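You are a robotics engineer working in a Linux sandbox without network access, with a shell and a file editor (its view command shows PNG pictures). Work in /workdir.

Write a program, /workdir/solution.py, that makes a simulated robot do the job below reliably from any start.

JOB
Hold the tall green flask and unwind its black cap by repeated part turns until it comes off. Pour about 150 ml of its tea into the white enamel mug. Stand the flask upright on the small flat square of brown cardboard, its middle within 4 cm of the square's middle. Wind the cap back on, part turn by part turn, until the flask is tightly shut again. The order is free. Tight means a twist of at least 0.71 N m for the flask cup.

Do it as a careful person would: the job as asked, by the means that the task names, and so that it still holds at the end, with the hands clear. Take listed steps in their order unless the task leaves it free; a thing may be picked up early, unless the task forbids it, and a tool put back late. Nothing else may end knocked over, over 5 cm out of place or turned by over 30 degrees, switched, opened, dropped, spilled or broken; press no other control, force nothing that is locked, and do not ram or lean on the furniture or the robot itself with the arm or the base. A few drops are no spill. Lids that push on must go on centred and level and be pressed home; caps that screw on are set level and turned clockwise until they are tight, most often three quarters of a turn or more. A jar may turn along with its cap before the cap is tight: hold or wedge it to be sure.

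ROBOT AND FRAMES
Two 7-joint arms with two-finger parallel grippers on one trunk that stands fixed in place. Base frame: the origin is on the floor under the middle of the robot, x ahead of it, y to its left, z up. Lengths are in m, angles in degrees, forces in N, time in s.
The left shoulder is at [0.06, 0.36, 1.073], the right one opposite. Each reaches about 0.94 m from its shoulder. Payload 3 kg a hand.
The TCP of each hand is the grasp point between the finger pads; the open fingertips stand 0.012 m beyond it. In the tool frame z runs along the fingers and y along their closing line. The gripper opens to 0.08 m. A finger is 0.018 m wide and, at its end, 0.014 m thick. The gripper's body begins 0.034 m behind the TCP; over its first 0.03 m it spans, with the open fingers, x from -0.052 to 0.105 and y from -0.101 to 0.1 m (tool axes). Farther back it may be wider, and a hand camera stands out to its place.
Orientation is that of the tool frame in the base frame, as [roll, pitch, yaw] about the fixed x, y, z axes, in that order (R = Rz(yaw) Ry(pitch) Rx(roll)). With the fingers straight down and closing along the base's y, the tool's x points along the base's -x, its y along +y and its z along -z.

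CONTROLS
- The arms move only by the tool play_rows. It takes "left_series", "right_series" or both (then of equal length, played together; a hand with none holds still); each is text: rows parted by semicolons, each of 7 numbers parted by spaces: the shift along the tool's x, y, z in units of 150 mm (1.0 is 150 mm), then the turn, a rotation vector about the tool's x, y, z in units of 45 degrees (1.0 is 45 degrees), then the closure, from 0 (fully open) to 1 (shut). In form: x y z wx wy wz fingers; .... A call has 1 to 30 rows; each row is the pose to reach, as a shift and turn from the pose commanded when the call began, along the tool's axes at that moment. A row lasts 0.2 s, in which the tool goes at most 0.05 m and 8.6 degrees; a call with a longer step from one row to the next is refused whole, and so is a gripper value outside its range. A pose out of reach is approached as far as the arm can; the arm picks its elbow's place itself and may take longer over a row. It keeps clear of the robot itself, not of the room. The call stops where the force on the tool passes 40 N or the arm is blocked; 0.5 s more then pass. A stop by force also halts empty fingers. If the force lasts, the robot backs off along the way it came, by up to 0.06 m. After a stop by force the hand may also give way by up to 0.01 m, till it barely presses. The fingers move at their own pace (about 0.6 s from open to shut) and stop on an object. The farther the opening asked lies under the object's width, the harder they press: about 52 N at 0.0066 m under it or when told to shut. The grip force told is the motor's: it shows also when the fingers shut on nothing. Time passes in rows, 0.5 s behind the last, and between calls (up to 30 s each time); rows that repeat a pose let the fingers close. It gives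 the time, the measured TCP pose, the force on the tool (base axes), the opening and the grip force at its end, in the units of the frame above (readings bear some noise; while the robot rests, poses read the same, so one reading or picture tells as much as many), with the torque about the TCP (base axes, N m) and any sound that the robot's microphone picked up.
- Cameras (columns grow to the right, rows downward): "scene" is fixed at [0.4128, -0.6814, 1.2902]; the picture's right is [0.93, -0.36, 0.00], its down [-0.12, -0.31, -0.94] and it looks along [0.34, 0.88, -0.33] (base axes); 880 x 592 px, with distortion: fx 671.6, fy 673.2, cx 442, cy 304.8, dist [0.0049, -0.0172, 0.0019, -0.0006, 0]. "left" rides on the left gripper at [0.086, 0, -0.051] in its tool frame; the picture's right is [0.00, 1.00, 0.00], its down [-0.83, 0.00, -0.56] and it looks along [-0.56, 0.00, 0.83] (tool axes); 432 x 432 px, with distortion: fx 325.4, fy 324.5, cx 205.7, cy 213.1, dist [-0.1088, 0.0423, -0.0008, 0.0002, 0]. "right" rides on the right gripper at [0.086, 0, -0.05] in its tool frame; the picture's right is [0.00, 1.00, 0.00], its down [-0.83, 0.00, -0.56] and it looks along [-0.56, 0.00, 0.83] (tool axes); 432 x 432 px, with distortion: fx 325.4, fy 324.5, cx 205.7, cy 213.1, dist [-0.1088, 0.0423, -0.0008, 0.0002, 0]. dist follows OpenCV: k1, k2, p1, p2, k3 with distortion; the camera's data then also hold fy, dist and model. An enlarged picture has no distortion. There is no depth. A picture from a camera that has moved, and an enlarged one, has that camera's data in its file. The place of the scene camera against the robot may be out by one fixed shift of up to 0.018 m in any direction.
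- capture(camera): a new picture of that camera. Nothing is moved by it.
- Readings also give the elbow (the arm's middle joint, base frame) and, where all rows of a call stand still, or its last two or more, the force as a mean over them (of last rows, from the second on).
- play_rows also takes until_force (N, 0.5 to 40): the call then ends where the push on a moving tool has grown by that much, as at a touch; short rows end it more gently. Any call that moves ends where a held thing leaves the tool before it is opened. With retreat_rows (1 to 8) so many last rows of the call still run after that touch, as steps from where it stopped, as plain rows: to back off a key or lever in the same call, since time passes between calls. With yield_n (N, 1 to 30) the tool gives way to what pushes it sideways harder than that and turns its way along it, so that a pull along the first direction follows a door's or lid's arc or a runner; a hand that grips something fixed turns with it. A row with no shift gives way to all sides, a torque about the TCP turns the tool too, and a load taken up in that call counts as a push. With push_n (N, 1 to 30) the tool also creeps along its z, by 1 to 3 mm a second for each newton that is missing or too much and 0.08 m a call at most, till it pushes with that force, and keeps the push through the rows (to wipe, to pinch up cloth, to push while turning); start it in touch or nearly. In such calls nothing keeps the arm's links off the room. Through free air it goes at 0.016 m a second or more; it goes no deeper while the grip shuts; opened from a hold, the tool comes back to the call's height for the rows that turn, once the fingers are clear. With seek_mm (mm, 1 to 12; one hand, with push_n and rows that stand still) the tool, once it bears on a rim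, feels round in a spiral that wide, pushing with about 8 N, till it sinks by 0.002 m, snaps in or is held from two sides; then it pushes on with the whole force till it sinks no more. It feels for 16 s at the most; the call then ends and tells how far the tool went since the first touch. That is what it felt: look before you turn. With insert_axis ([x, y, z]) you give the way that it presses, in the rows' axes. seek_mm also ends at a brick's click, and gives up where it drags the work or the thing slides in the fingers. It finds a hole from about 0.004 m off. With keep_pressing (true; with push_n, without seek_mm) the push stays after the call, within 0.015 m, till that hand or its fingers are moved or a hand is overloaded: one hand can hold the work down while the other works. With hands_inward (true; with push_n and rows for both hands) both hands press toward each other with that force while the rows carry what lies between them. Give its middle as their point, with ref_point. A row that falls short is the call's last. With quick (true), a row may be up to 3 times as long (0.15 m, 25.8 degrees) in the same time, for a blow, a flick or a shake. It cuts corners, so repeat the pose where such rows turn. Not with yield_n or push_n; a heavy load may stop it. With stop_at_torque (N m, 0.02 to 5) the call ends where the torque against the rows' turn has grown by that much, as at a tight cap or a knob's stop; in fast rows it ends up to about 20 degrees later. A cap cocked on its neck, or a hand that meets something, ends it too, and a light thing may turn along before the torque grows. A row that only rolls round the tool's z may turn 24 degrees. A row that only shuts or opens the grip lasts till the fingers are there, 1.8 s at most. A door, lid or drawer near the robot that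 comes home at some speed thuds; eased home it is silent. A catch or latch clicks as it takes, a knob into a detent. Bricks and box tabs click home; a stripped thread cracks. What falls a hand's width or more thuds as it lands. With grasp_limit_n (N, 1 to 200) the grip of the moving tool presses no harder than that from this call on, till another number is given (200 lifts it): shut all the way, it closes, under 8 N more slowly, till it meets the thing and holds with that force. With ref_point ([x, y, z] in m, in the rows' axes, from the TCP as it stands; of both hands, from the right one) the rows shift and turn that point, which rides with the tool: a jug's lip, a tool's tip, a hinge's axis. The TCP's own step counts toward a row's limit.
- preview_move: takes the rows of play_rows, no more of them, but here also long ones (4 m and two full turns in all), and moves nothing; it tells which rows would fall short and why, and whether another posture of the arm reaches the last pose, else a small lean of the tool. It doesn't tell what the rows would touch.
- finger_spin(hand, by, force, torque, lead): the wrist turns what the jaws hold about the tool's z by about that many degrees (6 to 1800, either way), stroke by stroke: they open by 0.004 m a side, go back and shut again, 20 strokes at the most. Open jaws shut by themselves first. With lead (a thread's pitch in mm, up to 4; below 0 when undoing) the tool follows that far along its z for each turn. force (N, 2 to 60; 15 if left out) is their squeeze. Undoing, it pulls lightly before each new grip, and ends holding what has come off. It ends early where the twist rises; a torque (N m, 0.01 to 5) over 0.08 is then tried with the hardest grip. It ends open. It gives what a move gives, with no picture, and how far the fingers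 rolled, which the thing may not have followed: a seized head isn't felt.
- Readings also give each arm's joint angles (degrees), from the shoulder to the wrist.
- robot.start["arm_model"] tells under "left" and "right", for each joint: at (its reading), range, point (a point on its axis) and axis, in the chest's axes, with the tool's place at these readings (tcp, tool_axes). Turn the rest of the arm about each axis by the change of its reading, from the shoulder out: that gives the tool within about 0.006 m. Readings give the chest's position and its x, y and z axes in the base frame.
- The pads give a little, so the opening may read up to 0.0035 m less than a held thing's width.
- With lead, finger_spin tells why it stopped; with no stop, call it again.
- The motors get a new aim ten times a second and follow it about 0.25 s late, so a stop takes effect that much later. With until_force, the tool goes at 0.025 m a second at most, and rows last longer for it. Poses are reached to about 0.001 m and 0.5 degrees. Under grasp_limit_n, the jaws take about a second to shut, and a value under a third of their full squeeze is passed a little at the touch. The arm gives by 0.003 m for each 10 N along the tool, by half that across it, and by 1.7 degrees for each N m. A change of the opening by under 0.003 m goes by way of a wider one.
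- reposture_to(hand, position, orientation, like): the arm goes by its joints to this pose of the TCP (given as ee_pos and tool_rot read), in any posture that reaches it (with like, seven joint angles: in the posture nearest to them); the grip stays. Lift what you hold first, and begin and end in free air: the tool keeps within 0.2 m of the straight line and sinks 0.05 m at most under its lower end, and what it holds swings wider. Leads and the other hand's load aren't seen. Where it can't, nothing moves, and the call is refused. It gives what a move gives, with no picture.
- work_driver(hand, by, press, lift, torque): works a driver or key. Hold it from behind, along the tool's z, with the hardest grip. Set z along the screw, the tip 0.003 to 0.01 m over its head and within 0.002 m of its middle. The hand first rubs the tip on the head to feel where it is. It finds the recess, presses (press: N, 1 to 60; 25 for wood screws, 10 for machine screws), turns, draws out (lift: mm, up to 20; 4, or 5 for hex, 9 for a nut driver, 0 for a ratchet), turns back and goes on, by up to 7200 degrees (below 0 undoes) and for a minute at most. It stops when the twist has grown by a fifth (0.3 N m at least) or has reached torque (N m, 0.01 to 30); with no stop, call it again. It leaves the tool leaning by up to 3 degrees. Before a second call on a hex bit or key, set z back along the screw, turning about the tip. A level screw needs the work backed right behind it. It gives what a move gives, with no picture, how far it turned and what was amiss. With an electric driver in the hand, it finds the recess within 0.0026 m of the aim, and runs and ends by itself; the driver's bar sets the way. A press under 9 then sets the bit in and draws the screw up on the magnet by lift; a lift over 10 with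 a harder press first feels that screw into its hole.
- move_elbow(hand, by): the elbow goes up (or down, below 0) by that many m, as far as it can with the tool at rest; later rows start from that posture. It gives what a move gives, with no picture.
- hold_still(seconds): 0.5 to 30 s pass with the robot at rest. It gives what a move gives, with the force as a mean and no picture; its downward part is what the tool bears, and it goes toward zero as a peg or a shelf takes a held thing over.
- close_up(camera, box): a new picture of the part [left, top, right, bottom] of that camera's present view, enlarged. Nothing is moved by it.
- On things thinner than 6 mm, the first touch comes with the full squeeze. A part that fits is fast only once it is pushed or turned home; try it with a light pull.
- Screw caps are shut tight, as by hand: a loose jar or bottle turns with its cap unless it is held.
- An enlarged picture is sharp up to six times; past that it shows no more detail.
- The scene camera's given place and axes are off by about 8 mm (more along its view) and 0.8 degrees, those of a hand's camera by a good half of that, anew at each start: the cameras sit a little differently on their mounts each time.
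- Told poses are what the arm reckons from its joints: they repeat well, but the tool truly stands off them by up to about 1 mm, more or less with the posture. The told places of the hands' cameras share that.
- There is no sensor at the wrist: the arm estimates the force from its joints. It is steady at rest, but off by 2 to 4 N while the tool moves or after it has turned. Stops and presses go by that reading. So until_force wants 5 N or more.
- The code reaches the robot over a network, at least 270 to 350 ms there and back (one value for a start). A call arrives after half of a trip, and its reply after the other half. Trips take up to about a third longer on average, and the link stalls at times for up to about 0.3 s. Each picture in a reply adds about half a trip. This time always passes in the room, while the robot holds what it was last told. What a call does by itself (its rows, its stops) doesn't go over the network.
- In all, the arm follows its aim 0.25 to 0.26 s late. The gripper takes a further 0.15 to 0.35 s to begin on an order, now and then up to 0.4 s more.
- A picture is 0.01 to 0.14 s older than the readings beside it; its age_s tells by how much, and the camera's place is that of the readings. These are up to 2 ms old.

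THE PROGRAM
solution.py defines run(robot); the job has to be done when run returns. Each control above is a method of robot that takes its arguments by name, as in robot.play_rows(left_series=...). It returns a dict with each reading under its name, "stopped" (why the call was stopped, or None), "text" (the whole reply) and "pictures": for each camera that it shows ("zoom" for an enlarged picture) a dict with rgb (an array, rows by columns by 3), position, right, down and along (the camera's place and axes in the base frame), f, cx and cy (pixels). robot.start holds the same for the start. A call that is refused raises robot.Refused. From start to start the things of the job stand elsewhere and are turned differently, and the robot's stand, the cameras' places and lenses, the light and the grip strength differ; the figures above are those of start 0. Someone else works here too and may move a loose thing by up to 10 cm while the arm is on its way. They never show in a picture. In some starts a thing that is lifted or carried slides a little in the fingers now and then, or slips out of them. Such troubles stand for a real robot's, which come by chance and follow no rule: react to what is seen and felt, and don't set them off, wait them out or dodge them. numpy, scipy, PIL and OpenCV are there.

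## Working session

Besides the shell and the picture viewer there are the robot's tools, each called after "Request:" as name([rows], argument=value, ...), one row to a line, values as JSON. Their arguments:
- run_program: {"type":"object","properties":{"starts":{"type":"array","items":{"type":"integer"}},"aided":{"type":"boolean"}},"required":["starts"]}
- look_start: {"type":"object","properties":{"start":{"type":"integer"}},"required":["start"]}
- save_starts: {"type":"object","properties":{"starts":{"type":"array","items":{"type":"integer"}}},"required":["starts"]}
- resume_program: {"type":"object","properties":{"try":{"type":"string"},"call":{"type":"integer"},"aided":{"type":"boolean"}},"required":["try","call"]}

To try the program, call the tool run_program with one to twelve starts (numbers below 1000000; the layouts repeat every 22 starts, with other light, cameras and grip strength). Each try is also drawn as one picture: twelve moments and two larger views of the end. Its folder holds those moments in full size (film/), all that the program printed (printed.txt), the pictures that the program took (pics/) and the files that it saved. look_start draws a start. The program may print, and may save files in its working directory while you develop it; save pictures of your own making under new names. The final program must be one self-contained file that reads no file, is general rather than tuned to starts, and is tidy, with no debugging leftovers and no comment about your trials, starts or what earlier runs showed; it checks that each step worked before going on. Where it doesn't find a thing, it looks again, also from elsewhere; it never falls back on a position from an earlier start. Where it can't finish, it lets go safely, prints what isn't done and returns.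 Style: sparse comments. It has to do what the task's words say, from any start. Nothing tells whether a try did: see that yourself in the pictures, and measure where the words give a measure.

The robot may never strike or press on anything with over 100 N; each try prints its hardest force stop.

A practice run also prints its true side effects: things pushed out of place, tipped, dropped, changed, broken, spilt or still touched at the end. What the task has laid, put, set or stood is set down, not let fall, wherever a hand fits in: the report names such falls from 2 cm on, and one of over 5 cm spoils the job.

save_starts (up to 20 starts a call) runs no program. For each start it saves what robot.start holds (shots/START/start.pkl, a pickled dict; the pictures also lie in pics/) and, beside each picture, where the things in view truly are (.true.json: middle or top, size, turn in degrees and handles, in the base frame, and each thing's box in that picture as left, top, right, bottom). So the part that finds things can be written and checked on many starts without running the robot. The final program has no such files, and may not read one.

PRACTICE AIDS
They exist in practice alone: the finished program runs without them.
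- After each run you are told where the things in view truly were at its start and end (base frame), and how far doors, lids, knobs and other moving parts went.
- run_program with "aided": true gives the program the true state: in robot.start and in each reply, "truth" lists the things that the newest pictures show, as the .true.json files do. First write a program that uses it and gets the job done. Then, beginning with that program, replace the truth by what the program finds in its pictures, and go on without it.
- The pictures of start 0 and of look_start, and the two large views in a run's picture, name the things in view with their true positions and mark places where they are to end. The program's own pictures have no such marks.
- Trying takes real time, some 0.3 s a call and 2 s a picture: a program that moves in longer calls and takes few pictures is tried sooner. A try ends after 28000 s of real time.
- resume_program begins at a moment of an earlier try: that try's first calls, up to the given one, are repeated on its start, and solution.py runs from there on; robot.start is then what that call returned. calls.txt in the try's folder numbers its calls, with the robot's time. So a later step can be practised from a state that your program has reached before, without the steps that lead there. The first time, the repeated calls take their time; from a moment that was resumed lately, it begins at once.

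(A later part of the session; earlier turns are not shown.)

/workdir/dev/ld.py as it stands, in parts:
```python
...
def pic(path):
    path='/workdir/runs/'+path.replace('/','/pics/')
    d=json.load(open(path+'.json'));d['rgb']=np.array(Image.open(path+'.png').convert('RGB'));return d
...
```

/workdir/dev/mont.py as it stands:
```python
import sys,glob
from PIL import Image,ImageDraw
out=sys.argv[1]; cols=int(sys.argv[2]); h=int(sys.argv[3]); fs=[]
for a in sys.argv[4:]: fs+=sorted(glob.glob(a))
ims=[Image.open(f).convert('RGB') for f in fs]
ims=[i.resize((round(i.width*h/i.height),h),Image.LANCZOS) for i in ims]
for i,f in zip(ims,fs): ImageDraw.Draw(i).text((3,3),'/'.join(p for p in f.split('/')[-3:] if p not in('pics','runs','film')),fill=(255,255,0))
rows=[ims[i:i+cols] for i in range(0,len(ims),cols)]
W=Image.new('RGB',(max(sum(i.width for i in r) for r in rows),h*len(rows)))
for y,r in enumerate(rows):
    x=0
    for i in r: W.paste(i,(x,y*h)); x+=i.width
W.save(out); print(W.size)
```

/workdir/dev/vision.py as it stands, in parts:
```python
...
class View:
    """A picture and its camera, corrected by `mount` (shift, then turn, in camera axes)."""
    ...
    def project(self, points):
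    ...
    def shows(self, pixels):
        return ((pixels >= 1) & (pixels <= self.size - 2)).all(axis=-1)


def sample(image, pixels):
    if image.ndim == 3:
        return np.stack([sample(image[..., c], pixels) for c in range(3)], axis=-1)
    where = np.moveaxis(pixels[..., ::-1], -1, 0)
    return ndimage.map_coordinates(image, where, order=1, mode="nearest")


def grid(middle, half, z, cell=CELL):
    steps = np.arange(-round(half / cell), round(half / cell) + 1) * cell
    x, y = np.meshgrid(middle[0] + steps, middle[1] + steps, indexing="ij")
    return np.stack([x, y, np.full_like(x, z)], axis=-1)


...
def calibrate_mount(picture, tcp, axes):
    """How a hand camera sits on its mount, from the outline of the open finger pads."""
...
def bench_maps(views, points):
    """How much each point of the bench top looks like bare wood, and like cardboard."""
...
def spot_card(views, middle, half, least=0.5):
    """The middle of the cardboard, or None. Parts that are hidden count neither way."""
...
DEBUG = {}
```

Request:
run_program(starts=[4000,4001,4002,4003,4004,4005,4006,4007,4008,4009,4010])

```text
start 4000: the program ran to its end; ended at 213 s after 139 calls; force stops 0; side effects: none; picture: runs/041_start4000/film.png
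truly, at the start (base frame, m): vacuum flask middle [0.646, -0.049, 0.926], turned -2.0 degrees; enamel mug middle [0.763, -0.185, 0.841], turned 0.0 degrees; cardboard scrap middle [0.604, -0.191, 0.802], turned -99.0 degrees; flask cup middle [0.646, -0.049, 1.032], turned -2.0 degrees; open plastic bag middle [0.727, 0.117, 0.824]; kitchen scale tare button middle [0.624, 0.275, 0.819], slid to -0.0 (shut 0.0, open 0.002); kitchen scale middle [0.71, 0.33, 0.809], turned -90.0 degrees
truly, at the end (base frame, m): vacuum flask middle [0.599, -0.198, 0.93], turned -14.0 degrees; enamel mug middle [0.763, -0.185, 0.841], turned 0.0 degrees; cardboard scrap middle [0.605, -0.192, 0.802], turned -99.0 degrees; flask cup middle [0.599, -0.198, 1.036], turned 35.0 degrees; grey tongue panel middle [0.649, -0.29, 0.801], its own corners [[0.72, -0.316, 0.801], [0.72, -0.264, 0.801], [0.591, -0.256, 0.801], [0.591, -0.324, 0.801]], 100% lying open; grey tongue panel middle [0.65, -0.385, 0.801], its own corners [[0.722, -0.404, 0.801], [0.717, -0.352, 0.801], [0.588, -0.358, 0.801], [0.595, -0.425, 0.801]], 100% lying open; grey tongue panel middle [0.65, -0.48, 0.801], its own corners [[0.724, -0.491, 0.801], [0.713, -0.44, 0.801], [0.585, -0.46, 0.801], [0.599, -0.525, 0.801]], 100% lying open; lot card middle [0.81, -0.25, 0.8], turned -90.0 degrees; open plastic bag middle [0.727, 0.117, 0.824]; kitchen scale tare button middle [0.624, 0.275, 0.819], slid to -0.0 (shut 0.0, open 0.002); right top drawer middle [0.735, -0.43, 0.664], slid to 0.0 (shut 0.0, open 0.33)
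truly, parts that move: kitchen scale tare button slides from 0 (shut) to 2 (open) mm: -0 at the start, -0 to -0 on the way, -0 at the end; middle top drawer slides from 0 (shut) to 330 (open) mm: 0 at the start, 0 to 0 on the way, 0 at the end; right top drawer slides from 0 (shut) to 330 (open) mm: 0 at the start, 0 to 0 on the way, 0 at the end
solution.py:756: UserWarning: Gimbal lock detected. Setting third angle to zero since it is not possible to uniquely determine all angles.
  self.grasp_flask()
The mug holds about 152 ml.

start 4001: the program ran to its end; ended at 212 s after 137 calls; force stops 0; side effects: none; picture: runs/041_start4001/film.png
truly, at the start (base frame, m): vacuum flask middle [0.608, -0.135, 0.926], turned -72.0 degrees; enamel mug middle [0.763, -0.135, 0.841], turned 0.0 degrees; cardboard scrap middle [0.695, 0.013, 0.802], turned -166.0 degrees; flask cup middle [0.608, -0.135, 1.032], turned -72.0 degrees; open plastic bag middle [0.727, 0.167, 0.824]; kitchen scale tare button middle [0.624, 0.325, 0.819], slid to -0.0 (shut 0.0, open 0.002)
truly, at the end (base frame, m): vacuum flask middle [0.693, 0.012, 0.93], turned -65.0 degrees; enamel mug middle [0.763, -0.135, 0.841], turned 0.0 degrees; cardboard scrap middle [0.696, 0.014, 0.802], turned -166.0 degrees; flask cup middle [0.693, 0.012, 1.036], turned -18.0 degrees; grey tongue panel middle [0.649, -0.24, 0.801], its own corners [[0.72, -0.266, 0.801], [0.72, -0.214, 0.801], [0.591, -0.206, 0.801], [0.591, -0.274, 0.801]], 100% lying open; lot card middle [0.81, -0.2, 0.8], turned -90.0 degrees; grey tongue panel middle [0.65, -0.335, 0.801], its own corners [[0.722, -0.354, 0.801], [0.717, -0.302, 0.801], [0.588, -0.308, 0.801], [0.595, -0.375, 0.801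]], 100% lying open; open plastic bag middle [0.727, 0.167, 0.824]; kitchen scale tare button middle [0.624, 0.325, 0.819], slid to -0.0 (shut 0.0, open 0.002); grey tongue panel middle [0.65, -0.43, 0.801], its own corners [[0.724, -0.441, 0.801], [0.713, -0.39, 0.801], [0.585, -0.41, 0.801], [0.599, -0.475, 0.801]], 100% lying open; rubber stamp middle [0.93, -0.245, 0.839], turned -90.0 degrees; kitchen scale middle [0.71, 0.38, 0.809], turned -90.0 degrees; ink pad middle [0.91, -0.36, 0.808], turned 0.0 degrees; clipboard middle [1.02, -0.04, 0.809], turned 0.0 degrees
truly, parts that move: kitchen scale tare button slides from 0 (shut) to 2 (open) mm: -0 at the start, -0 to -0 on the way, -0 at the end; middle top drawer slides from 0 (shut) to 330 (open) mm: 0 at the start, 0 to 0 on the way, 0 at the end
solution.py:756: UserWarning: Gimbal lock detected. Setting third angle to zero since it is not possible to uniquely determine all angles.
  self.grasp_flask()
The mug holds about 150 ml.

start 4002: the program ran to its end; ended at 202 s after 133 calls; force stops 0; side effects: none; picture: runs/041_start4002/film.png
truly, at the start (base frame, m): vacuum flask middle [0.574, -0.466, 0.926], turned -151.0 degrees; enamel mug middle [0.515, -0.564, 0.841], turned -45.0 degrees; cardboard scrap middle [0.45, -0.411, 0.802], turned 144.0 degrees; flask cup middle [0.574, -0.466, 1.032], turned -151.0 degrees
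truly, at the end (base frame, m): vacuum flask middle [0.452, -0.416, 0.93], turned -129.0 degrees; enamel mug middle [0.515, -0.564, 0.841], turned -45.0 degrees; cardboard scrap middle [0.45, -0.412, 0.802], turned 144.0 degrees; flask cup middle [0.452, -0.416, 1.036], turned -85.0 degrees; grey tongue panel middle [0.36, -0.558, 0.801], its own corners [[0.392, -0.626, 0.801], [0.429, -0.59, 0.801], [0.343, -0.493, 0.801], [0.295, -0.54, 0.801]], 100% lying open; grey tongue panel middle [0.293, -0.625, 0.801], its own corners [[0.332, -0.69, 0.801], [0.364, -0.649, 0.801], [0.269, -0.562, 0.801], [0.227, -0.614, 0.801]], 100% lying open; lot card middle [0.502, -0.643, 0.8], turned -135.0 degrees; grey tongue panel middle [0.226, -0.693, 0.801], its own corners [[0.271, -0.753, 0.801], [0.299, -0.709, 0.801], [0.195, -0.633, 0.801], [0.159, -0.689, 0.801]], 100% lying open; rubber stamp middle [0.555, -0.76, 0.839], turned -135.0 degrees; ink pad middle [0.46, -0.827, 0.808], turned -45.0 degrees; right top drawer middle [0.322, -0.718, 0.664], slid to 0.0 (shut 0.0, open 0.33); middle top drawer middle [0.618, -0.42, 0.664], slid to 0.0 (shut 0.0, open 0.33); open plastic bag middle [0.703, -0.325, 0.824]
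truly, parts that move: middle top drawer slides from 0 (shut) to 330 (open) mm: 0 at the start, 0 to 0 on the way, 0 at the end; kitchen scale tare button slides from 0 (shut) to 2 (open) mm: -0 at the start, -0 to -0 on the way, -0 at the end; right top drawer slides from 0 (shut) to 330 (open) mm: 0 at the start, 0 to 0 on the way, 0 at the end
solution.py:756: UserWarning: Gimbal lock detected. Setting third angle to zero since it is not possible to uniquely determine all angles.
  self.grasp_flask()
The mug holds about 157 ml.

start 4003: the program ran to its end; ended at 361 s after 230 calls; force stops 0; side effects: none; picture: runs/041_start4003/film.png
truly, at the start (base frame, m): vacuum flask middle [0.742, -0.028, 0.926], turned 179.0 degrees; enamel mug middle [0.813, -0.185, 0.841], turned 0.0 degrees; cardboard scrap middle [0.646, -0.115, 0.802], turned -9.0 degrees; flask cup middle [0.742, -0.028, 1.032], turned 179.0 degrees; open plastic bag middle [0.777, 0.117, 0.824]; kitchen scale tare button middle [0.674, 0.275, 0.819], slid to -0.0 (shut 0.0, open 0.002); grey tongue panel middle [0.7, -0.385, 0.801], its own corners [[0.772, -0.404, 0.801], [0.767, -0.352, 0.801], [0.638, -0.358, 0.801], [0.645, -0.425, 0.801]], 100% lying open; grey tongue panel middle [0.699, -0.29, 0.801], its own corners [[0.77, -0.316, 0.801], [0.77, -0.264, 0.801], [0.641, -0.256, 0.801], [0.641, -0.324, 0.801]], 100% lying open; grey tongue panel middle [0.7, -0.48, 0.801], its own corners [[0.774, -0.491, 0.801], [0.763, -0.44, 0.801], [0.635, -0.46, 0.801], [0.649, -0.525, 0.801]], 100% lying open
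truly, at the end (base frame, m): vacuum flask middle [0.727, -0.098, 0.929], turned -179.0 degrees; enamel mug middle [0.813, -0.185, 0.841], turned 0.0 degrees; cardboard scrap middle [0.652, -0.113, 0.802], turned -4.0 degrees; flask cup middle [0.736, -0.099, 1.034], turned -143.0 degrees; grey tongue panel middle [0.699, -0.29, 0.801], its own corners [[0.77, -0.316, 0.801], [0.77, -0.264, 0.801], [0.641, -0.256, 0.801], [0.641, -0.324, 0.801]], 100% lying open; grey tongue panel middle [0.7, -0.385, 0.801], its own corners [[0.772, -0.404, 0.801], [0.767, -0.352, 0.801], [0.638, -0.358, 0.801], [0.645, -0.425, 0.801]], 100% lying open; lot card middle [0.86, -0.25, 0.8], turned -90.0 degrees; grey tongue panel middle [0.7, -0.48, 0.801], its own corners [[0.774, -0.491, 0.801], [0.763, -0.44, 0.801], [0.635, -0.46, 0.801], [0.649, -0.525, 0.801]], 100% lying open; rubber stamp middle [0.98, -0.295, 0.839], turned -90.0 degrees; open plastic bag middle [0.777, 0.117, 0.824]; kitchen scale tare button middle [0.674, 0.275, 0.819], slid to -0.0 (shut 0.0, open 0.002); right top drawer middle [0.785, -0.43, 0.664], slid to 0.0 (shut 0.0, open 0.33); middle top drawer middle [0.784, -0.01, 0.664], slid to 0.0 (shut 0.0, open 0.33); ink pad middle [0.96, -0.41, 0.808], turned 0.0 degrees
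truly, parts that move: kitchen scale tare button slides from 0 (shut) to 2 (open) mm: -0 at the start, -0 to -0 on the way, -0 at the end; middle top drawer slides from 0 (shut) to 330 (open) mm: 0 at the start, 0 to 0 on the way, 0 at the end; right top drawer slides from 0 (shut) to 330 (open) mm: 0 at the start, 0 to 0 on the way, 0 at the end
solution.py:756: UserWarning: Gimbal lock detected. Setting third angle to zero since it is not possible to uniquely determine all angles.
  self.grasp_flask()
uncap: the flask slid in the fingers
The mug holds about 169 ml.
tighten: the left arm stopped short (out of reach)
stand: the flask does not stand on the cardboard
stand: the flask does not stand on the cardboard
stand: the flask slid in the fingers
stand: the flask does not stand on the cardboard
stand: the flask does not stand on the cardboard
Not done: the flask is not on the cardboard.

start 4004: the program ran to its end; ended at 205 s after 135 calls; force stops 0; side effects: none; picture: runs/041_start4004/film.png
truly, at the start (base frame, m): vacuum flask middle [0.843, 0.012, 0.926], turned -85.0 degrees; enamel mug middle [0.863, -0.085, 0.841], turned 0.0 degrees; cardboard scrap middle [0.708, -0.076, 0.802], turned -62.0 degrees; flask cup middle [0.843, 0.012, 1.032], turned -85.0 degrees; grey tongue panel middle [0.75, -0.285, 0.801], its own corners [[0.822, -0.304, 0.801], [0.817, -0.252, 0.801], [0.688, -0.258, 0.801], [0.695, -0.325, 0.801]], 100% lying open; grey tongue panel middle [0.749, -0.19, 0.801], its own corners [[0.82, -0.216, 0.801], [0.82, -0.164, 0.801], [0.691, -0.156, 0.801], [0.691, -0.224, 0.801]], 100% lying open
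truly, at the end (base frame, m): vacuum flask middle [0.707, -0.081, 0.93], turned -81.0 degrees; enamel mug middle [0.863, -0.085, 0.841], turned 0.0 degrees; cardboard scrap middle [0.708, -0.075, 0.802], turned -62.0 degrees; flask cup middle [0.707, -0.081, 1.036], turned -45.0 degrees; grey tongue panel middle [0.749, -0.19, 0.801], its own corners [[0.82, -0.216, 0.801], [0.82, -0.164, 0.801], [0.691, -0.156, 0.801], [0.691, -0.224, 0.801]], 100% lying open; grey tongue panel middle [0.75, -0.285, 0.801], its own corners [[0.822, -0.304, 0.801], [0.817, -0.252, 0.801], [0.688, -0.258, 0.801], [0.695, -0.325, 0.801]], 100% lying open; grey tongue panel middle [0.75, -0.38, 0.801], its own corners [[0.824, -0.391, 0.801], [0.813, -0.34, 0.801], [0.685, -0.36, 0.801], [0.699, -0.425, 0.801]], 100% lying open; lot card middle [0.91, -0.15, 0.8], turned -90.0 degrees; open plastic bag middle [0.827, 0.217, 0.824]; right top drawer middle [0.835, -0.33, 0.664], slid to 0.0 (shut 0.0, open 0.33); kitchen scale tare button middle [0.724, 0.375, 0.819], slid to -0.0 (shut 0.0, open 0.002); rubber stamp middle [1.03, -0.195, 0.839], turned -90.0 degrees; ink pad middle [1.01, -0.31, 0.808], turned 0.0 degrees
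truly, parts that move: middle top drawer slides from 0 (shut) to 330 (open) mm: 0 at the start, 0 to 0 on the way, 0 at the end; right top drawer slides from 0 (shut) to 330 (open) mm: 0 at the start, 0 to 0 on the way, 0 at the end; kitchen scale tare button slides from 0 (shut) to 2 (open) mm: -0 at the start, -0 to -0 on the way, -0 at the end
solution.py:756: UserWarning: Gimbal lock detected. Setting third angle to zero since it is not possible to uniquely determine all angles.
  self.grasp_flask()
The mug holds about 152 ml.

start 4005: the program ran to its end; ended at 242 s after 151 calls; force stops 0; side effects: none; picture: runs/041_start4005/film.png
truly, at the start (base frame, m): vacuum flask middle [0.633, -0.114, 0.926], turned 175.0 degrees; enamel mug middle [0.813, -0.135, 0.841], turned 0.0 degrees; cardboard scrap middle [0.858, -0.018, 0.802], turned 8.0 degrees; flask cup middle [0.633, -0.114, 1.032], turned 175.0 degrees
truly, at the end (base frame, m): vacuum flask middle [0.858, -0.011, 0.93], turned -152.0 degrees; enamel mug middle [0.813, -0.135, 0.841], turned 0.0 degrees; cardboard scrap middle [0.858, -0.018, 0.802], turned 7.0 degrees; flask cup middle [0.858, -0.011, 1.036], turned -140.0 degrees; lot card middle [0.86, -0.2, 0.8], turned -90.0 degrees; grey tongue panel middle [0.699, -0.24, 0.801], its own corners [[0.77, -0.266, 0.801], [0.77, -0.214, 0.801], [0.641, -0.206, 0.801], [0.641, -0.274, 0.801]], 100% lying open; grey tongue panel middle [0.7, -0.335, 0.801], its own corners [[0.772, -0.354, 0.801], [0.767, -0.302, 0.801], [0.638, -0.308, 0.801], [0.645, -0.375, 0.801]], 100% lying open; rubber stamp middle [0.98, -0.245, 0.839], turned -90.0 degrees; open plastic bag middle [0.777, 0.167, 0.824]; kitchen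 scale tare button middle [0.674, 0.325, 0.819], slid to -0.0 (shut 0.0, open 0.002); grey tongue panel middle [0.7, -0.43, 0.801], its own corners [[0.774, -0.441, 0.801], [0.763, -0.39, 0.801], [0.635, -0.41, 0.801], [0.649, -0.475, 0.801]], 100% lying open; ink pad middle [0.96, -0.36, 0.808], turned 0.0 degrees; kitchen scale middle [0.76, 0.38, 0.809], turned -90.0 degrees; clipboard middle [1.07, -0.04, 0.809], turned 0.0 degrees; middle top drawer middle [0.784, 0.04, 0.664], slid to 0.0 (shut 0.0, open 0.33); right top drawer middle [0.785, -0.38, 0.664], slid to 0.0 (shut 0.0, open 0.33)
truly, parts that move: right top drawer slides from 0 (shut) to 330 (open) mm: 0 at the start, 0 to 0 on the way, 0 at the end; middle top drawer slides from 0 (shut) to 330 (open) mm: 0 at the start, 0 to 0 on the way, 0 at the end; kitchen scale tare button slides from 0 (shut) to 2 (open) mm: -0 at the start, -0 to -0 on the way, -0 at the end
solution.py:756: UserWarning: Gimbal lock detected. Setting third angle to zero since it is not possible to uniquely determine all angles.
  self.grasp_flask()
pour: the flask slid in the fingers
The mug holds about 150 ml.

start 4006: the program ran to its end; ended at 200 s after 135 calls; force stops 0; side effects: none; picture: runs/041_start4006/film.png
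truly, at the start (base frame, m): vacuum flask middle [0.837, -0.026, 0.926], turned -177.0 degrees; enamel mug middle [0.813, -0.135, 0.841], turned 0.0 degrees; cardboard scrap middle [0.665, -0.103, 0.802], turned 130.0 degrees; flask cup middle [0.837, -0.026, 1.032], turned -177.0 degrees; grey tongue panel middle [0.699, -0.24, 0.801], its own corners [[0.77, -0.266, 0.801], [0.77, -0.214, 0.801], [0.641, -0.206, 0.801], [0.641, -0.274, 0.801]], 100% lying open; grey tongue panel middle [0.7, -0.335, 0.801], its own corners [[0.772, -0.354, 0.801], [0.767, -0.302, 0.801], [0.638, -0.308, 0.801], [0.645, -0.375, 0.801]], 100% lying open
truly, at the end (base frame, m): vacuum flask middle [0.662, -0.099, 0.93], turned -173.0 degrees; enamel mug middle [0.813, -0.135, 0.841], turned 0.0 degrees; cardboard scrap middle [0.672, -0.107, 0.802], turned 130.0 degrees; flask cup middle [0.662, -0.099, 1.036], turned -127.0 degrees; grey tongue panel middle [0.699, -0.24, 0.801], its own corners [[0.77, -0.266, 0.801], [0.77, -0.214, 0.801], [0.641, -0.206, 0.801], [0.641, -0.274, 0.801]], 100% lying open; grey tongue panel middle [0.7, -0.335, 0.801], its own corners [[0.772, -0.354, 0.801], [0.767, -0.302, 0.801], [0.638, -0.308, 0.801], [0.645, -0.375, 0.801]], 100% lying open; grey tongue panel middle [0.7, -0.43, 0.801], its own corners [[0.774, -0.441, 0.801], [0.763, -0.39, 0.801], [0.635, -0.41, 0.801], [0.649, -0.475, 0.801]], 100% lying open; lot card middle [0.86, -0.2, 0.8], turned -90.0 degrees; kitchen scale tare button middle [0.674, 0.325, 0.819], slid to -0.0 (shut 0.0, open 0.002); open plastic bag middle [0.777, 0.167, 0.824]; right top drawer middle [0.785, -0.38, 0.664], slid to 0.0 (shut 0.0, open 0.33); rubber stamp middle [0.98, -0.245, 0.839],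 turned -90.0 degrees; ink pad middle [0.96, -0.36, 0.808], turned 0.0 degrees
truly, parts that move: middle top drawer slides from 0 (shut) to 330 (open) mm: 0 at the start, 0 to 0 on the way, 0 at the end; right top drawer slides from 0 (shut) to 330 (open) mm: 0 at the start, 0 to 0 on the way, 0 at the end; kitchen scale tare button slides from 0 (shut) to 2 (open) mm: -0 at the start, -0 to -0 on the way, -0 at the end
solution.py:756: UserWarning: Gimbal lock detected. Setting third angle to zero since it is not possible to uniquely determine all angles.
  self.grasp_flask()
The mug holds about 152 ml.

start 4007: the program ran to its end; ended at 209 s after 136 calls; force stops 0; side effects: none; picture: runs/041_start4007/film.png
truly, at the start (base frame, m): vacuum flask middle [0.854, 0.015, 0.926], turned -96.0 degrees; enamel mug middle [0.863, -0.135, 0.841], turned 0.0 degrees; cardboard scrap middle [0.695, -0.079, 0.802], turned 151.0 degrees; flask cup middle [0.854, 0.015, 1.032], turned -96.0 degrees
truly, at the end (base frame, m): vacuum flask middle [0.696, -0.084, 0.93], turned -97.0 degrees; enamel mug middle [0.863, -0.135, 0.841], turned 0.0 degrees; cardboard scrap middle [0.696, -0.08, 0.802], turned 151.0 degrees; flask cup middle [0.696, -0.084, 1.036], turned -49.0 degrees; grey tongue panel middle [0.749, -0.24, 0.801], its own corners [[0.82, -0.266, 0.801], [0.82, -0.214, 0.801], [0.691, -0.206, 0.801], [0.691, -0.274, 0.801]], 100% lying open; grey tongue panel middle [0.75, -0.335, 0.801], its own corners [[0.822, -0.354, 0.801], [0.817, -0.302, 0.801], [0.688, -0.308, 0.801], [0.695, -0.375, 0.801]], 100% lying open; lot card middle [0.91, -0.2, 0.8], turned -90.0 degrees; kitchen scale tare button middle [0.724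, 0.325, 0.819], slid to -0.0 (shut 0.0, open 0.002); open plastic bag middle [0.827, 0.167, 0.824]; right top drawer middle [0.835, -0.38, 0.664], slid to 0.0 (shut 0.0, open 0.33)
truly, parts that move: middle top drawer slides from 0 (shut) to 330 (open) mm: 0 at the start, 0 to 0 on the way, 0 at the end; right top drawer slides from 0 (shut) to 330 (open) mm: 0 at the start, 0 to 0 on the way, 0 at the end; kitchen scale tare button slides from 0 (shut) to 2 (open) mm: -0 at the start, -0 to -0 on the way, -0 at the end
solution.py:756: UserWarning: Gimbal lock detected. Setting third angle to zero since it is not possible to uniquely determine all angles.
  self.grasp_flask()
The mug holds about 152 ml.

start 4008: the program ran to its end; ended at 218 s after 140 calls; force stops 0; side effects: none; picture: runs/041_start4008/film.png
truly, at the start (base frame, m): vacuum flask middle [0.775, -0.006, 0.926], turned -35.0 degrees; enamel mug middle [0.763, -0.135, 0.841], turned 0.0 degrees; cardboard scrap middle [0.596, -0.115, 0.802], turned 151.0 degrees; flask cup middle [0.775, -0.006, 1.032], turned -36.0 degrees
truly, at the end (base frame, m): vacuum flask middle [0.598, -0.111, 0.93], turned -43.0 degrees; enamel mug middle [0.763, -0.135, 0.841], turned 0.0 degrees; cardboard scrap middle [0.596, -0.12, 0.802], turned 151.0 degrees; flask cup middle [0.598, -0.111, 1.036], turned 4.0 degrees; grey tongue panel middle [0.649, -0.24, 0.801], its own corners [[0.72, -0.266, 0.801], [0.72, -0.214, 0.801], [0.591, -0.206, 0.801], [0.591, -0.274, 0.801]], 100% lying open; grey tongue panel middle [0.65, -0.335, 0.801], its own corners [[0.722, -0.354, 0.801], [0.717, -0.302, 0.801], [0.588, -0.308, 0.801], [0.595, -0.375, 0.801]], 100% lying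 open; grey tongue panel middle [0.65, -0.43, 0.801], its own corners [[0.724, -0.441, 0.801], [0.713, -0.39, 0.801], [0.585, -0.41, 0.801], [0.599, -0.475, 0.801]], 100% lying open; lot card middle [0.81, -0.2, 0.8], turned -90.0 degrees; kitchen scale tare button middle [0.624, 0.325, 0.819], slid to -0.0 (shut 0.0, open 0.002); open plastic bag middle [0.727, 0.167, 0.824]; right top drawer middle [0.735, -0.38, 0.664], slid to 0.0 (shut 0.0, open 0.33); rubber stamp middle [0.93, -0.245, 0.839], turned -90.0 degrees
truly, parts that move: middle top drawer slides from 0 (shut) to 330 (open) mm: 0 at the start, 0 to 0 on the way, 0 at the end; right top drawer slides from 0 (shut) to 330 (open) mm: 0 at the start, 0 to 0 on the way, 0 at the end; kitchen scale tare button slides from 0 (shut) to 2 (open) mm: -0 at the start, -0 to -0 on the way, -0 at the end
solution.py:756: UserWarning: Gimbal lock detected. Setting third angle to zero since it is not possible to uniquely determine all angles.
  self.grasp_flask()
The mug holds about 157 ml.

start 4009: the program ran to its end; ended at 203 s after 130 calls; force stops 0; side effects: none; picture: runs/041_start4009/film.png
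truly, at the start (base frame, m): vacuum flask middle [0.749, -0.032, 0.926], turned -79.0 degrees; enamel mug middle [0.763, -0.185, 0.841], turned 0.0 degrees; cardboard scrap middle [0.624, -0.145, 0.802], turned 42.0 degrees; flask cup middle [0.749, -0.032, 1.032], turned -80.0 degrees
truly, at the end (base frame, m): vacuum flask middle [0.627, -0.144, 0.93], turned -73.0 degrees; enamel mug middle [0.763, -0.185, 0.841], turned 0.0 degrees; cardboard scrap middle [0.63, -0.149, 0.802], turned 42.0 degrees; flask cup middle [0.627, -0.144, 1.036], turned -43.0 degrees; grey tongue panel middle [0.649, -0.29, 0.801], its own corners [[0.72, -0.316, 0.801], [0.72, -0.264, 0.801], [0.591, -0.256, 0.801], [0.591, -0.324, 0.801]], 100% lying open; grey tongue panel middle [0.65, -0.385, 0.801], its own corners [[0.722, -0.404, 0.801], [0.717, -0.352, 0.801], [0.588, -0.358, 0.801], [0.595, -0.425, 0.801]], 100% lying open; grey tongue panel middle [0.65, -0.48, 0.801], its own corners [[0.724, -0.491, 0.801], [0.713, -0.44, 0.801], [0.585, -0.46, 0.801], [0.599, -0.525, 0.801]], 100% lying open; lot card middle [0.81, -0.25, 0.8], turned -90.0 degrees; kitchen scale tare button middle [0.624, 0.275, 0.819], slid to -0.0 (shut 0.0, open 0.002); open plastic bag middle [0.727, 0.117, 0.824]; right top drawer middle [0.735, -0.43, 0.664], slid to 0.0 (shut 0.0, open 0.33); rubber stamp middle [0.93, -0.295, 0.839], turned -90.0 degrees; ink pad middle [0.91, -0.41, 0.808], turned 0.0 degrees; kitchen scale middle [0.71, 0.33, 0.809], turned -90.0 degrees
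truly, parts that move: middle top drawer slides from 0 (shut) to 330 (open) mm: 0 at the start, 0 to 0 on the way, 0 at the end; right top drawer slides from 0 (shut) to 330 (open) mm: 0 at the start, 0 to 0 on the way, 0 at the end; kitchen scale tare button slides from 0 (shut) to 2 (open) mm: -0 at the start, -0 to -0 on the way, -0 at the end
solution.py:756: UserWarning: Gimbal lock detected. Setting third angle to zero since it is not possible to uniquely determine all angles.
  self.grasp_flask()
The mug holds about 150 ml.

start 4010: the program ran to its end; ended at 225 s after 138 calls; force stops 0; side effects: none; picture: runs/041_start4010/film.png
truly, at the start (base frame, m): vacuum flask middle [0.9, -0.005, 0.926], turned 133.0 degrees; enamel mug middle [0.863, -0.135, 0.841], turned 0.0 degrees; cardboard scrap middle [0.771, -0.019, 0.802], turned 145.0 degrees
truly, at the end (base frame, m): vacuum flask middle [0.769, -0.019, 0.93], turned 136.0 degrees; enamel mug middle [0.863, -0.135, 0.841], turned 0.0 degrees; cardboard scrap middle [0.773, -0.018, 0.802], turned 144.0 degrees; flask cup middle [0.769, -0.019, 1.036], turned 175.0 degrees; grey tongue panel middle [0.749, -0.24, 0.801], its own corners [[0.82, -0.266, 0.801], [0.82, -0.214, 0.801], [0.691, -0.206, 0.801], [0.691, -0.274, 0.801]], 100% lying open; grey tongue panel middle [0.75, -0.335, 0.801], its own corners [[0.822, -0.354, 0.801], [0.817, -0.302, 0.801], [0.688, -0.308, 0.801], [0.695, -0.375, 0.801]], 100% lying open; lot card middle [0.91, -0.2, 0.8], turned -90.0 degrees; grey tongue panel middle [0.75, -0.43, 0.801], its own corners [[0.824, -0.441, 0.801], [0.813, -0.39, 0.801], [0.685, -0.41, 0.801], [0.699, -0.475, 0.801]], 100% lying open; kitchen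 scale tare button middle [0.724, 0.325, 0.819], slid to -0.0 (shut 0.0, open 0.002); open plastic bag middle [0.827, 0.167, 0.824]; kitchen scale middle [0.81, 0.38, 0.809], turned -90.0 degrees; middle top drawer middle [0.834, 0.04, 0.664], slid to 0.0 (shut 0.0, open 0.33); ink pad middle [1.01, -0.36, 0.808], turned 0.0 degrees
truly, parts that move: middle top drawer slides from 0 (shut) to 330 (open) mm: 0 at the start, 0 to 0 on the way, 0 at the end; right top drawer slides from 0 (shut) to 330 (open) mm: 0 at the start, 0 to 0 on the way, 0 at the end; kitchen scale tare button slides from 0 (shut) to 2 (open) mm: -0 at the start, -0 to -0 on the way, -0 at the end
solution.py:756: UserWarning: Gimbal lock detected. Setting third angle to zero since it is not possible to uniquely determine all angles.
  self.grasp_flask()
The mug holds about 154 ml.
```

View /workdir/runs/041_start4003/film.png

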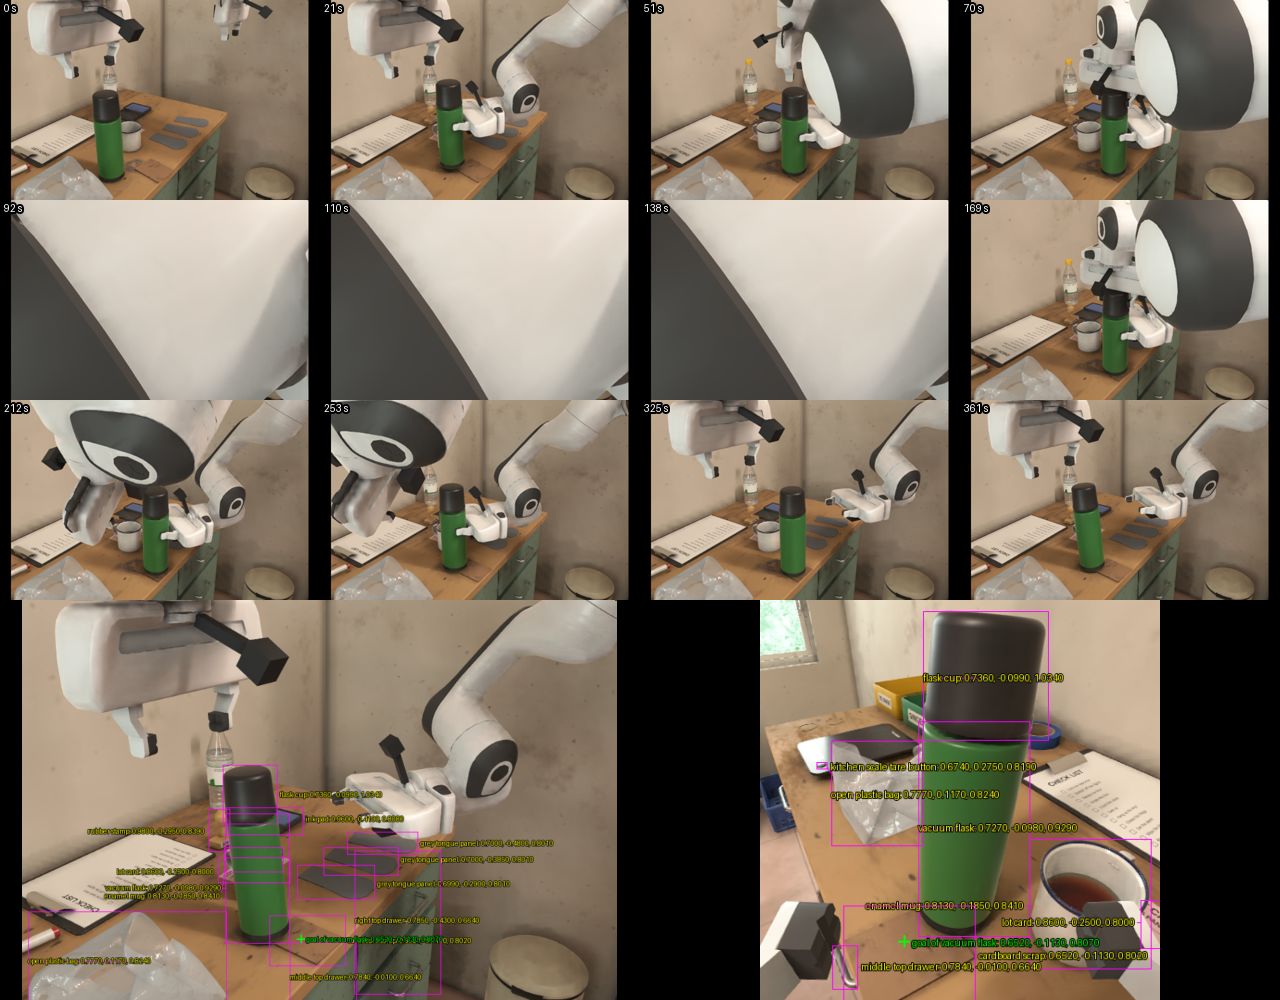

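```bash
cd /workdir && ls runs/041_start4003 runs/041_start4003/pics | head -120 | tr '\n' ' '; echo; cut -c1-170 runs/041_start4003/calls.txt | sed -n '120,232p'; cat dev/devlog.py
```

```text
runs/041_start4003: calls.txt film film.png pics printed.txt solution.py  runs/041_start4003/pics: 000_left.json 000_left.png 000_right.json 000_right.png 000_scene.json 000_scene.png 002_right.json 002_right.png 005_right.json 005_right.png 007_right.json 007_right.png 011_right.json 011_right.png 012_right.json 012_right.png 014_right.json 014_right.png 016_right.json 016_right.png 019_right.json 019_right.png 021_right.json 021_right.png 023_right.json 023_right.png 026_right.json 026_right.png 027_right.json 027_right.png 032_right.json 032_right.png 034_right.json 034_right.png 038_right.json 038_right.png 039_right.json 039_right.png 042_right.json 042_right.png 065_right.json 065_right.png 067_right.json 067_right.png 070_zoom.json 070_zoom.png 072_right.json 072_right.png 074_right.json 074_right.png 077_zoom.json 077_zoom.png 079_right.json 079_right.png 080_zoom.json 080_zoom.png 083_zoom.json 083_zoom.png 085_zoom.json 085_zoom.png 087_zoom.json 087_zoom.png 089_zoom.json 089_zoom.png 092_zoom.json 092_zoom.png 094_zoom.json 094_zoom.png 096_zoom.json 096_zoom.png 098_zoom.json 098_zoom.png 101_zoom.json 101_zoom.png 103_zoom.json 103_zoom.png 105_zoom.json 105_zoom.png 107_zoom.json 107_zoom.png 109_zoom.json 109_zoom.png 112_zoom.json 112_zoom.png 114_zoom.json 114_zoom.png 116_zoom.json 116_zoom.png 118_zoom.json 118_zoom.png 121_zoom.json 121_zoom.png 123_zoom.json 123_zoom.png 125_zoom.json 125_zoom.png 126_right.json 126_right.png 129_right.json 129_right.png 131_right.json 131_right.png 134_right.json 134_right.png 170_left.json 170_left.png 171_right.json 171_right.png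 180_right.json 180_right.png 181_left.json 
120 162.4 s play_rows
121 164.8 s play_rows
122 169.3 s play_rows
123 171.3 s play_rows
124 175.5 s play_rows
125 177.5 s play_rows
126 181.2 s play_rows
127 183.2 s play_rows
128 187.1 s play_rows
129 188.5 s play_rows
130 190.8 s play_rows
131 192.4 s play_rows
132 194.1 s play_rows
133 195.5 s play_rows
134 196.9 s play_rows
135 198.4 s play_rows
136 199.8 s play_rows
137 201.4 s play_rows
138 202.8 s play_rows
139 203.8 s play_rows
140 206.5 s reposture_to
141 212.1 s play_rows
142 212.4 s capture
143 213.0 s capture
144 214.4 s play_rows
145 216.2 s play_rows
146 217.7 s play_rows
147 219.2 s play_rows
148 220.4 s play_rows
149 222.8 s play_rows
150 224.2 s play_rows
151 224.6 s capture
152 225.0 s capture
153 226.3 s play_rows
154 231.9 s reposture_to
155 237.7 s play_rows
156 238.0 s capture
157 238.5 s capture
158 240.5 s play_rows
159 240.8 s capture
160 243.1 s play_rows
161 245.0 s play_rows
162 245.3 s capture
163 247.0 s play_rows
164 247.3 s capture
165 249.1 s play_rows
166 249.4 s capture
167 252.7 s play_rows
168 253.9 s play_rows
169 256.3 s play_rows
170 257.8 s play_rows
171 258.1 s capture
172 258.6 s capture
173 259.9 s play_rows
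174 265.7 s reposture_to
175 271.5 s play_rows
176 271.8 s capture
177 272.4 s capture
178 274.3 s play_rows
179 274.6 s capture
180 276.9 s play_rows
181 278.4 s play_rows
182 278.7 s capture
183 280.8 s play_rows
184 281.1 s capture
185 282.4 s play_rows
186 288.0 s reposture_to
187 293.6 s play_rows
188 293.9 s capture
189 294.5 s capture
190 296.5 s play_rows
191 297.9 s play_rows
192 300.3 s play_rows
193 300.6 s capture
194 302.2 s play_rows
195 302.5 s capture
196 304.8 s play_rows
197 306.7 s play_rows
198 307.1 s capture
199 308.8 s play_rows
200 309.1 s capture
201 312.3 s play_rows
202 314.0 s play_rows
203 316.4 s play_rows
204 317.8 s play_rows
205 318.1 s capture
206 318.5 s capture
207 319.9 s play_rows
208 325.4 s reposture_to
209 331.0 s play_rows
210 331.4 s capture
211 331.9 s capture
212 333.9 s play_rows
213 334.2 s capture
214 336.6 s play_rows
215 338.4 s play_rows
216 338.8 s capture
217 340.5 s play_rows
218 340.8 s capture
219 342.6 s play_rows
220 342.9 s capture
221 344.6 s play_rows
222 344.9 s capture
223 348.2 s play_rows
224 349.4 s play_rows
225 351.9 s play_rows
226 353.2 s play_rows
227 353.6 s capture
228 354.1 s capture
229 355.4 s play_rows
230 361.2 s reposture_to


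import time as _time, traceback as _tb
np.set_printoptions(precision=4, suppress=True, linewidth=220)
def note(*a):
    print('##', *[round(float(v), 4) if isinstance(v, (float, np.floating)) else v for v in a])
class Logged:
    def __init__(s, robot):
        s.robot, s.start, s.Refused, s.n, s.true, s.now = robot, robot.start, robot.Refused, 0, {}, dict(robot.start)
        s.truth(robot.start)
    def truth(s, r):
        for t in r.get('truth') or []:
            if 'yaw' not in t: continue
            v = (t['centre'], t['yaw'], t.get('tilt'))
            if s.true.get(t['name']) != v:
                s.true[t['name']] = v; extra = ''
                h = {'vacuum flask': 'right', 'flask cup': 'left'}.get(t['name'])
                if h and s.now[h + '_gripper_force'] > 3:
                    R = Rotation.from_euler('xyz', s.now[h + '_tool_rot'], degrees=True).as_matrix()
                    extra = 'inhand %s' % ((np.array(t['centre']) - s.now[h + '_ee_pos']) @ R * 1000).round(1)
                print('      TRUE', t['name'], *v, extra)
    def __getattr__(s, name):
        def call(**kw):
            s.n += 1
            try: r = getattr(s.robot, name)(**kw)
            except s.Refused as e:
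                print(s.n, name, 'REFUSED', e); raise
            s.now.update(r)
            hs = [h for h in ('left', 'right') if h + '_series' in kw or kw.get('hand') == h]
            o = {k: v for k, v in kw.items() if 'series' not in k and k not in ('position', 'orientation', 'like', 'hand')}
            line = '%d %s %s' % (s.n, name[:7], o or '')
            for h in hs:
                line += ' %s t%.1f %s %s F%s T%s gap %.4f %.0f q%s' % (h[0].upper(), r['time'], r[h + '_ee_pos'], r[h + '_tool_rot'], r[h + '_wrist_force'], r[h + '_ft_torque'], r[h + '_finger_gap'], r[h + '_gripper_force'], [round(v) for v in r[h + '_joint angles']])
            if hs == ['left'] and r['right_gripper_force'] > 3: line += ' | R F%s T%s %.4f' % (r['right_wrist_force'], r['right_ft_torque'], r['right_finger_gap'])
            print(line.replace(', ', ','))
            if r['stopped']: print('      STOPPED', r['stopped'])
            if hs:
                x = [l for l in r['text'].split('\n') if l and not l.startswith(('left_', 'right_', 'chest', 'time:', 'truth')) and 'joints allow a turn' not in l and 'stops so far' not in l]
                if x: print('      TEXT', ' | '.join(x)[:500])
            s.truth(r)
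            return r
        return call
_run = run
def run(robot):
    import warnings; warnings.filterwarnings('ignore')
    try: _run(Logged(robot))
    except Exception: print(_tb.format_exc())
    print(' ' * 3000)
```

```bash
cd /workdir && ls runs/041_start4003/pics | grep png | tail -32 | tr '\n' ' '; cat dev/ld.py; cat dev/t20.py | head -60; cd runs/041_start4003/pics; python3 /workdir/dev/mont.py /workdir/pics/a.png 4 400 000_left.png 000_right.png 002_right.png 170_left.png 180_right.png 181_left.png $(ls 18[2-9]_left.png | head -1) $(ls 18[6-9]_right.png | tail -1)
```

```text
180_right.png 181_left.png 186_left.png 187_right.png 189_right.png 192_right.png 194_right.png 196_right.png 202_right.png 203_left.png 208_left.png 209_right.png 211_right.png 214_right.png 216_right.png 221_left.png 222_right.png 226_right.png 228_right.png 232_right.png 234_right.png 239_right.png 240_left.png 245_left.png 246_right.png 248_right.png 251_right.png 253_right.png 256_right.png 258_right.png 263_right.png 264_left.png import pickle,json,numpy as np
from scipy.spatial.transform import Rotation
np.set_printoptions(precision=2,suppress=True,linewidth=200)
def load(s):
    st=pickle.load(open(f'/workdir/shots/{s}/start.pkl','rb'));t={}
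    for c in ['scene','left','right']:
        for th in json.load(open(f'/workdir/shots/{s}/pics/000_{c}.true.json'))['things']: t[th['name']]=th
    return st,t
def tool(st,h): return np.array(st[h+'_ee_pos']),Rotation.from_euler('xyz',st[h+'_tool_rot'],degrees=True).as_matrix()
from PIL import Image
def pic(path):
    path='/workdir/runs/'+path.replace('/','/pics/')
    d=json.load(open(path+'.json'));d['rgb']=np.array(Image.open(path+'.png').convert('RGB'));return d
import re,glob,os
def shots(run,cam):
    "captures of a hand camera in a run: (name, picture, tcp, axes, inhand truth)"
    names=sorted(os.path.basename(p)[:-4] for p in glob.glob(f'/workdir/runs/{run}/pics/*_{cam}.png'))[1:]
    out=[];pose=None;tr=None
    for l in open(f'/workdir/runs/{run}/printed.txt'):
        m=re.search(r' %s t[\d.]+ (\[.*?\]) (\[.*?\])'%cam[0].upper(),l)
        if m: pose=np.array(eval(m[1])),Rotation.from_euler('xyz',eval(m[2]),degrees=True).as_matrix()
        if ('TRUE vacuum' if cam=='right' else 'TRUE flask cup') in l: tr=l.strip()[10:]
        if re.match(r"\d+ capture {'camera': '%s'"%cam,l):
            n=names[len(out)];out.append((n,pic(f'{run}/{n}'),*(pose or (None,None)),tr))
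    return out
import os; os.environ['OMP_NUM_THREADS']='1'; os.environ['OPENBLAS_NUM_THREADS']='1'
from vision import *
from ld import *
import sys
from multiprocessing import Pool
cv2.setNumThreads(1)
def one(s):
    st,t=load(s)
    cf=f'/workdir/shots/{s}/cal.pkl'
    if os.path.exists(cf) and 'cal' not in sys.argv: cal=pickle.load(open(cf,'rb'))
    else:
        cal={h:calibrate_mount(st['pictures'][h],*tool(st,h)) for h in('left','right')}; pickle.dump(cal,open(cf,'wb'))
    V=[View(st['pictures'][h],cal[h][0]) for h in cal];S=View(st['pictures']['scene'])
    f=spot_flask(V+[S],(0.65,-0.15),0.7,0.01)
    ff=np.r_[t['vacuum flask']['centre'][:2],0.8] if f is None else f
    m=spot_mug(V,ff,0.33);c=spot_card(V,ff,0.4)
    e=lambda p,n:999 if p is None else round(1000*apart(p,t[n]['centre']))
    return s,min(c_[1] for c_ in cal.values()),e(f,'vacuum flask'),e(m,'enamel mug'),max(DEBUG['mug']),e(c,'cardboard scrap'),DEBUG['card']
if __name__=='__main__':
    S=sorted(int(d) for d in os.listdir('/workdir/shots'))
    R=np.array(Pool(4).map(one,S))
    print('start cal flask mug score card score'); print(np.percentile(R,[0,5,50,95,100],axis=0))
    print(R[(R[:,1]<0.75)|(R[:,2]>25)|(R[:,3]>28)|(R[:,4]<0.6)|(R[:,5]>15)|(R[:,6]<0.65)])
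(1600, 800)
```

View /workdir/pics/a.png

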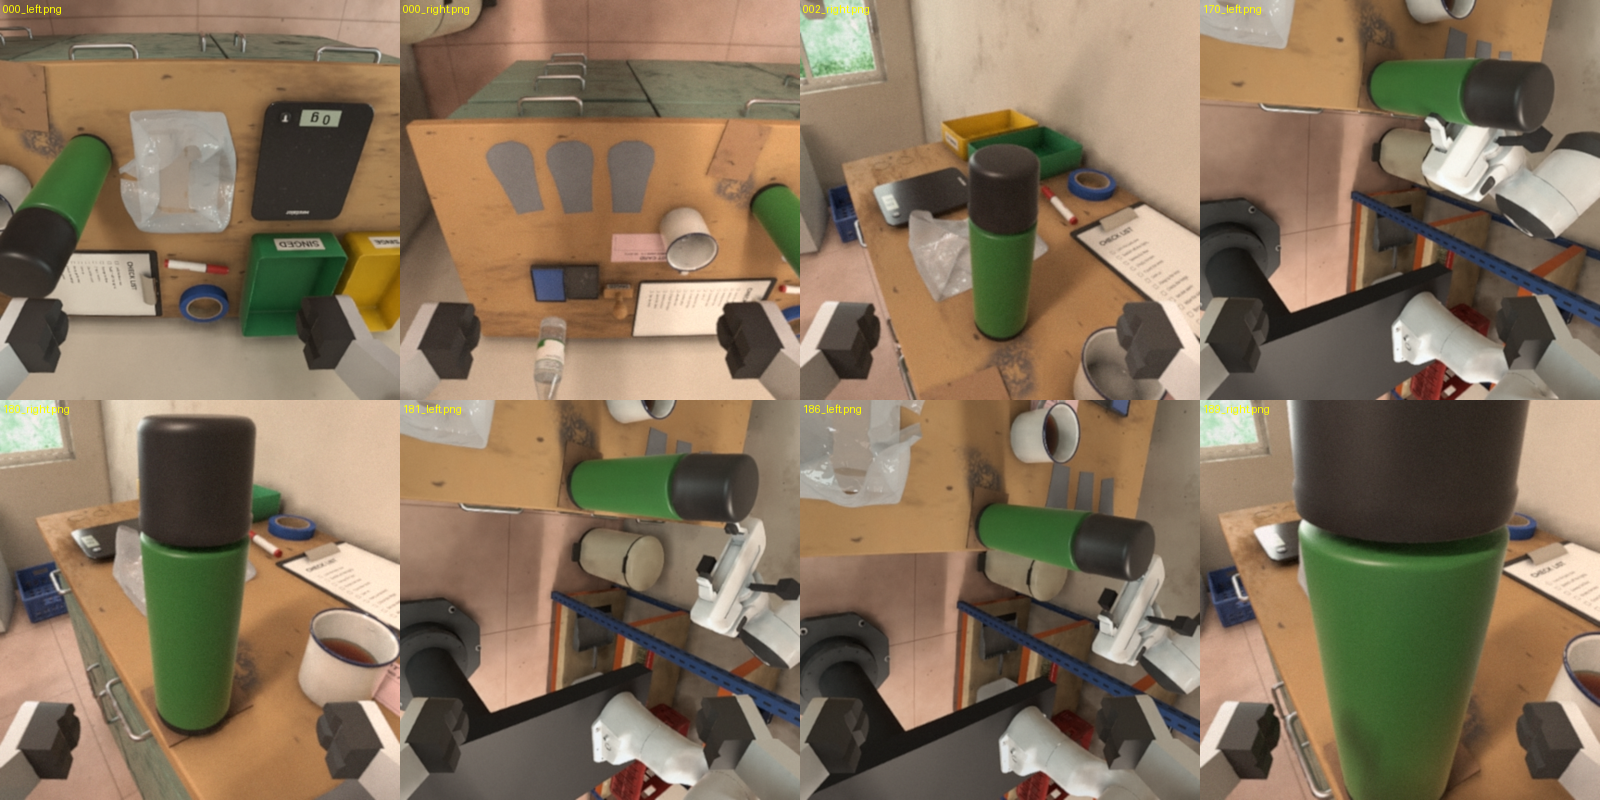

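```bash
cd /workdir/dev && cat > t30.py <<'E'
from vision import *
from ld import *
import sys
run='041_start4003'
def mounts(run):
    out={}
    for h in('left','right'):
        p=pic(f'{run}/000_{h}')
        axes=np.diag([-1.,1,-1]);
        # tool pose from the camera's place
        R=np.array([p['right'],p['down'],p['along']]).T
        C=np.array([[0,1,0],[-0.829,0,-0.559],[-0.559,0,0.829]]).T
        axes=R@C.T; tcp=np.array(p['position'])-axes@np.array([0.086,0,-0.0505])
        out[h]=calibrate_mount(p,tcp,axes)
    return out
if __name__=='__main__':
    M=mounts(run);print(M)
    V=lambda n:View(pic(f'{run}/{n}'),M[n.split('_')[1]][0])
    card=np.array([0.646,-0.115,0.804]);ims=[]
    np.set_printoptions(precision=3)
    for ns in(['000_left','000_right'],['170_left'],['180_right','181_left'],['186_left'],['202_right','203_left'],['239_right','240_left'],['263_right','264_left']):
        vs=[V(n) for n in ns]
        print(ns,spot_card(vs,card,0.2,0),DEBUG['card'])
        pts=grid(card,0.2,0.804);w,c=bench_maps(vs,pts)
        col=[sample(v.rgb,v.project(pts))*v.shows(v.project(pts))[...,None] for v in (vs*2)[:2]]+[np.stack([c,w,0*w],-1)*255]
        ims.append(np.vstack(col))
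    Image.fromarray(np.uint8(np.hstack(ims))).save('../pics/a.png')
E
python3 t30.py; cat ../runs/041_start4003/pics/000_left.json | head -c 900
```

```text
{'left': (array([ 0.  , -0.  , -0.  , -0.  ,  0.09,  0.73]), np.float64(0.875)), 'right': (array([-0.  , -0.  ,  0.  , -0.05, -0.02, -0.01]), np.float64(1.0))}
['000_left', '000_right'] [ 0.646 -0.115  0.804] 0.7848023
['170_left'] [ 0.716 -0.093  0.804] 0.50796294
['180_right', '181_left'] [ 0.708 -0.099  0.804] 0.40164515
['186_left'] [ 0.712 -0.097  0.804] 0.43604577
['202_right', '203_left'] [ 0.646 -0.111  0.804] 0.65167814
['239_right', '240_left'] [ 0.716 -0.095  0.804] 0.34307086
['263_right', '264_left'] [ 0.648 -0.111  0.804] 0.6755685
{"position": [0.5284, 0.1265, 1.2459], "right": [-0.0005, 1.0, -0.0006], "down": [0.8279, 0.0007, 0.5609], "along": [0.5608, -0.0002, -0.8279], "f": 325.4, "cx": 205.7, "cy": 213.1, "fy": 324.5, "dist": [-0.1088, 0.0423, -0.0008, 0.0002, 0], "model": "radial", "age_s": 0.032}
```

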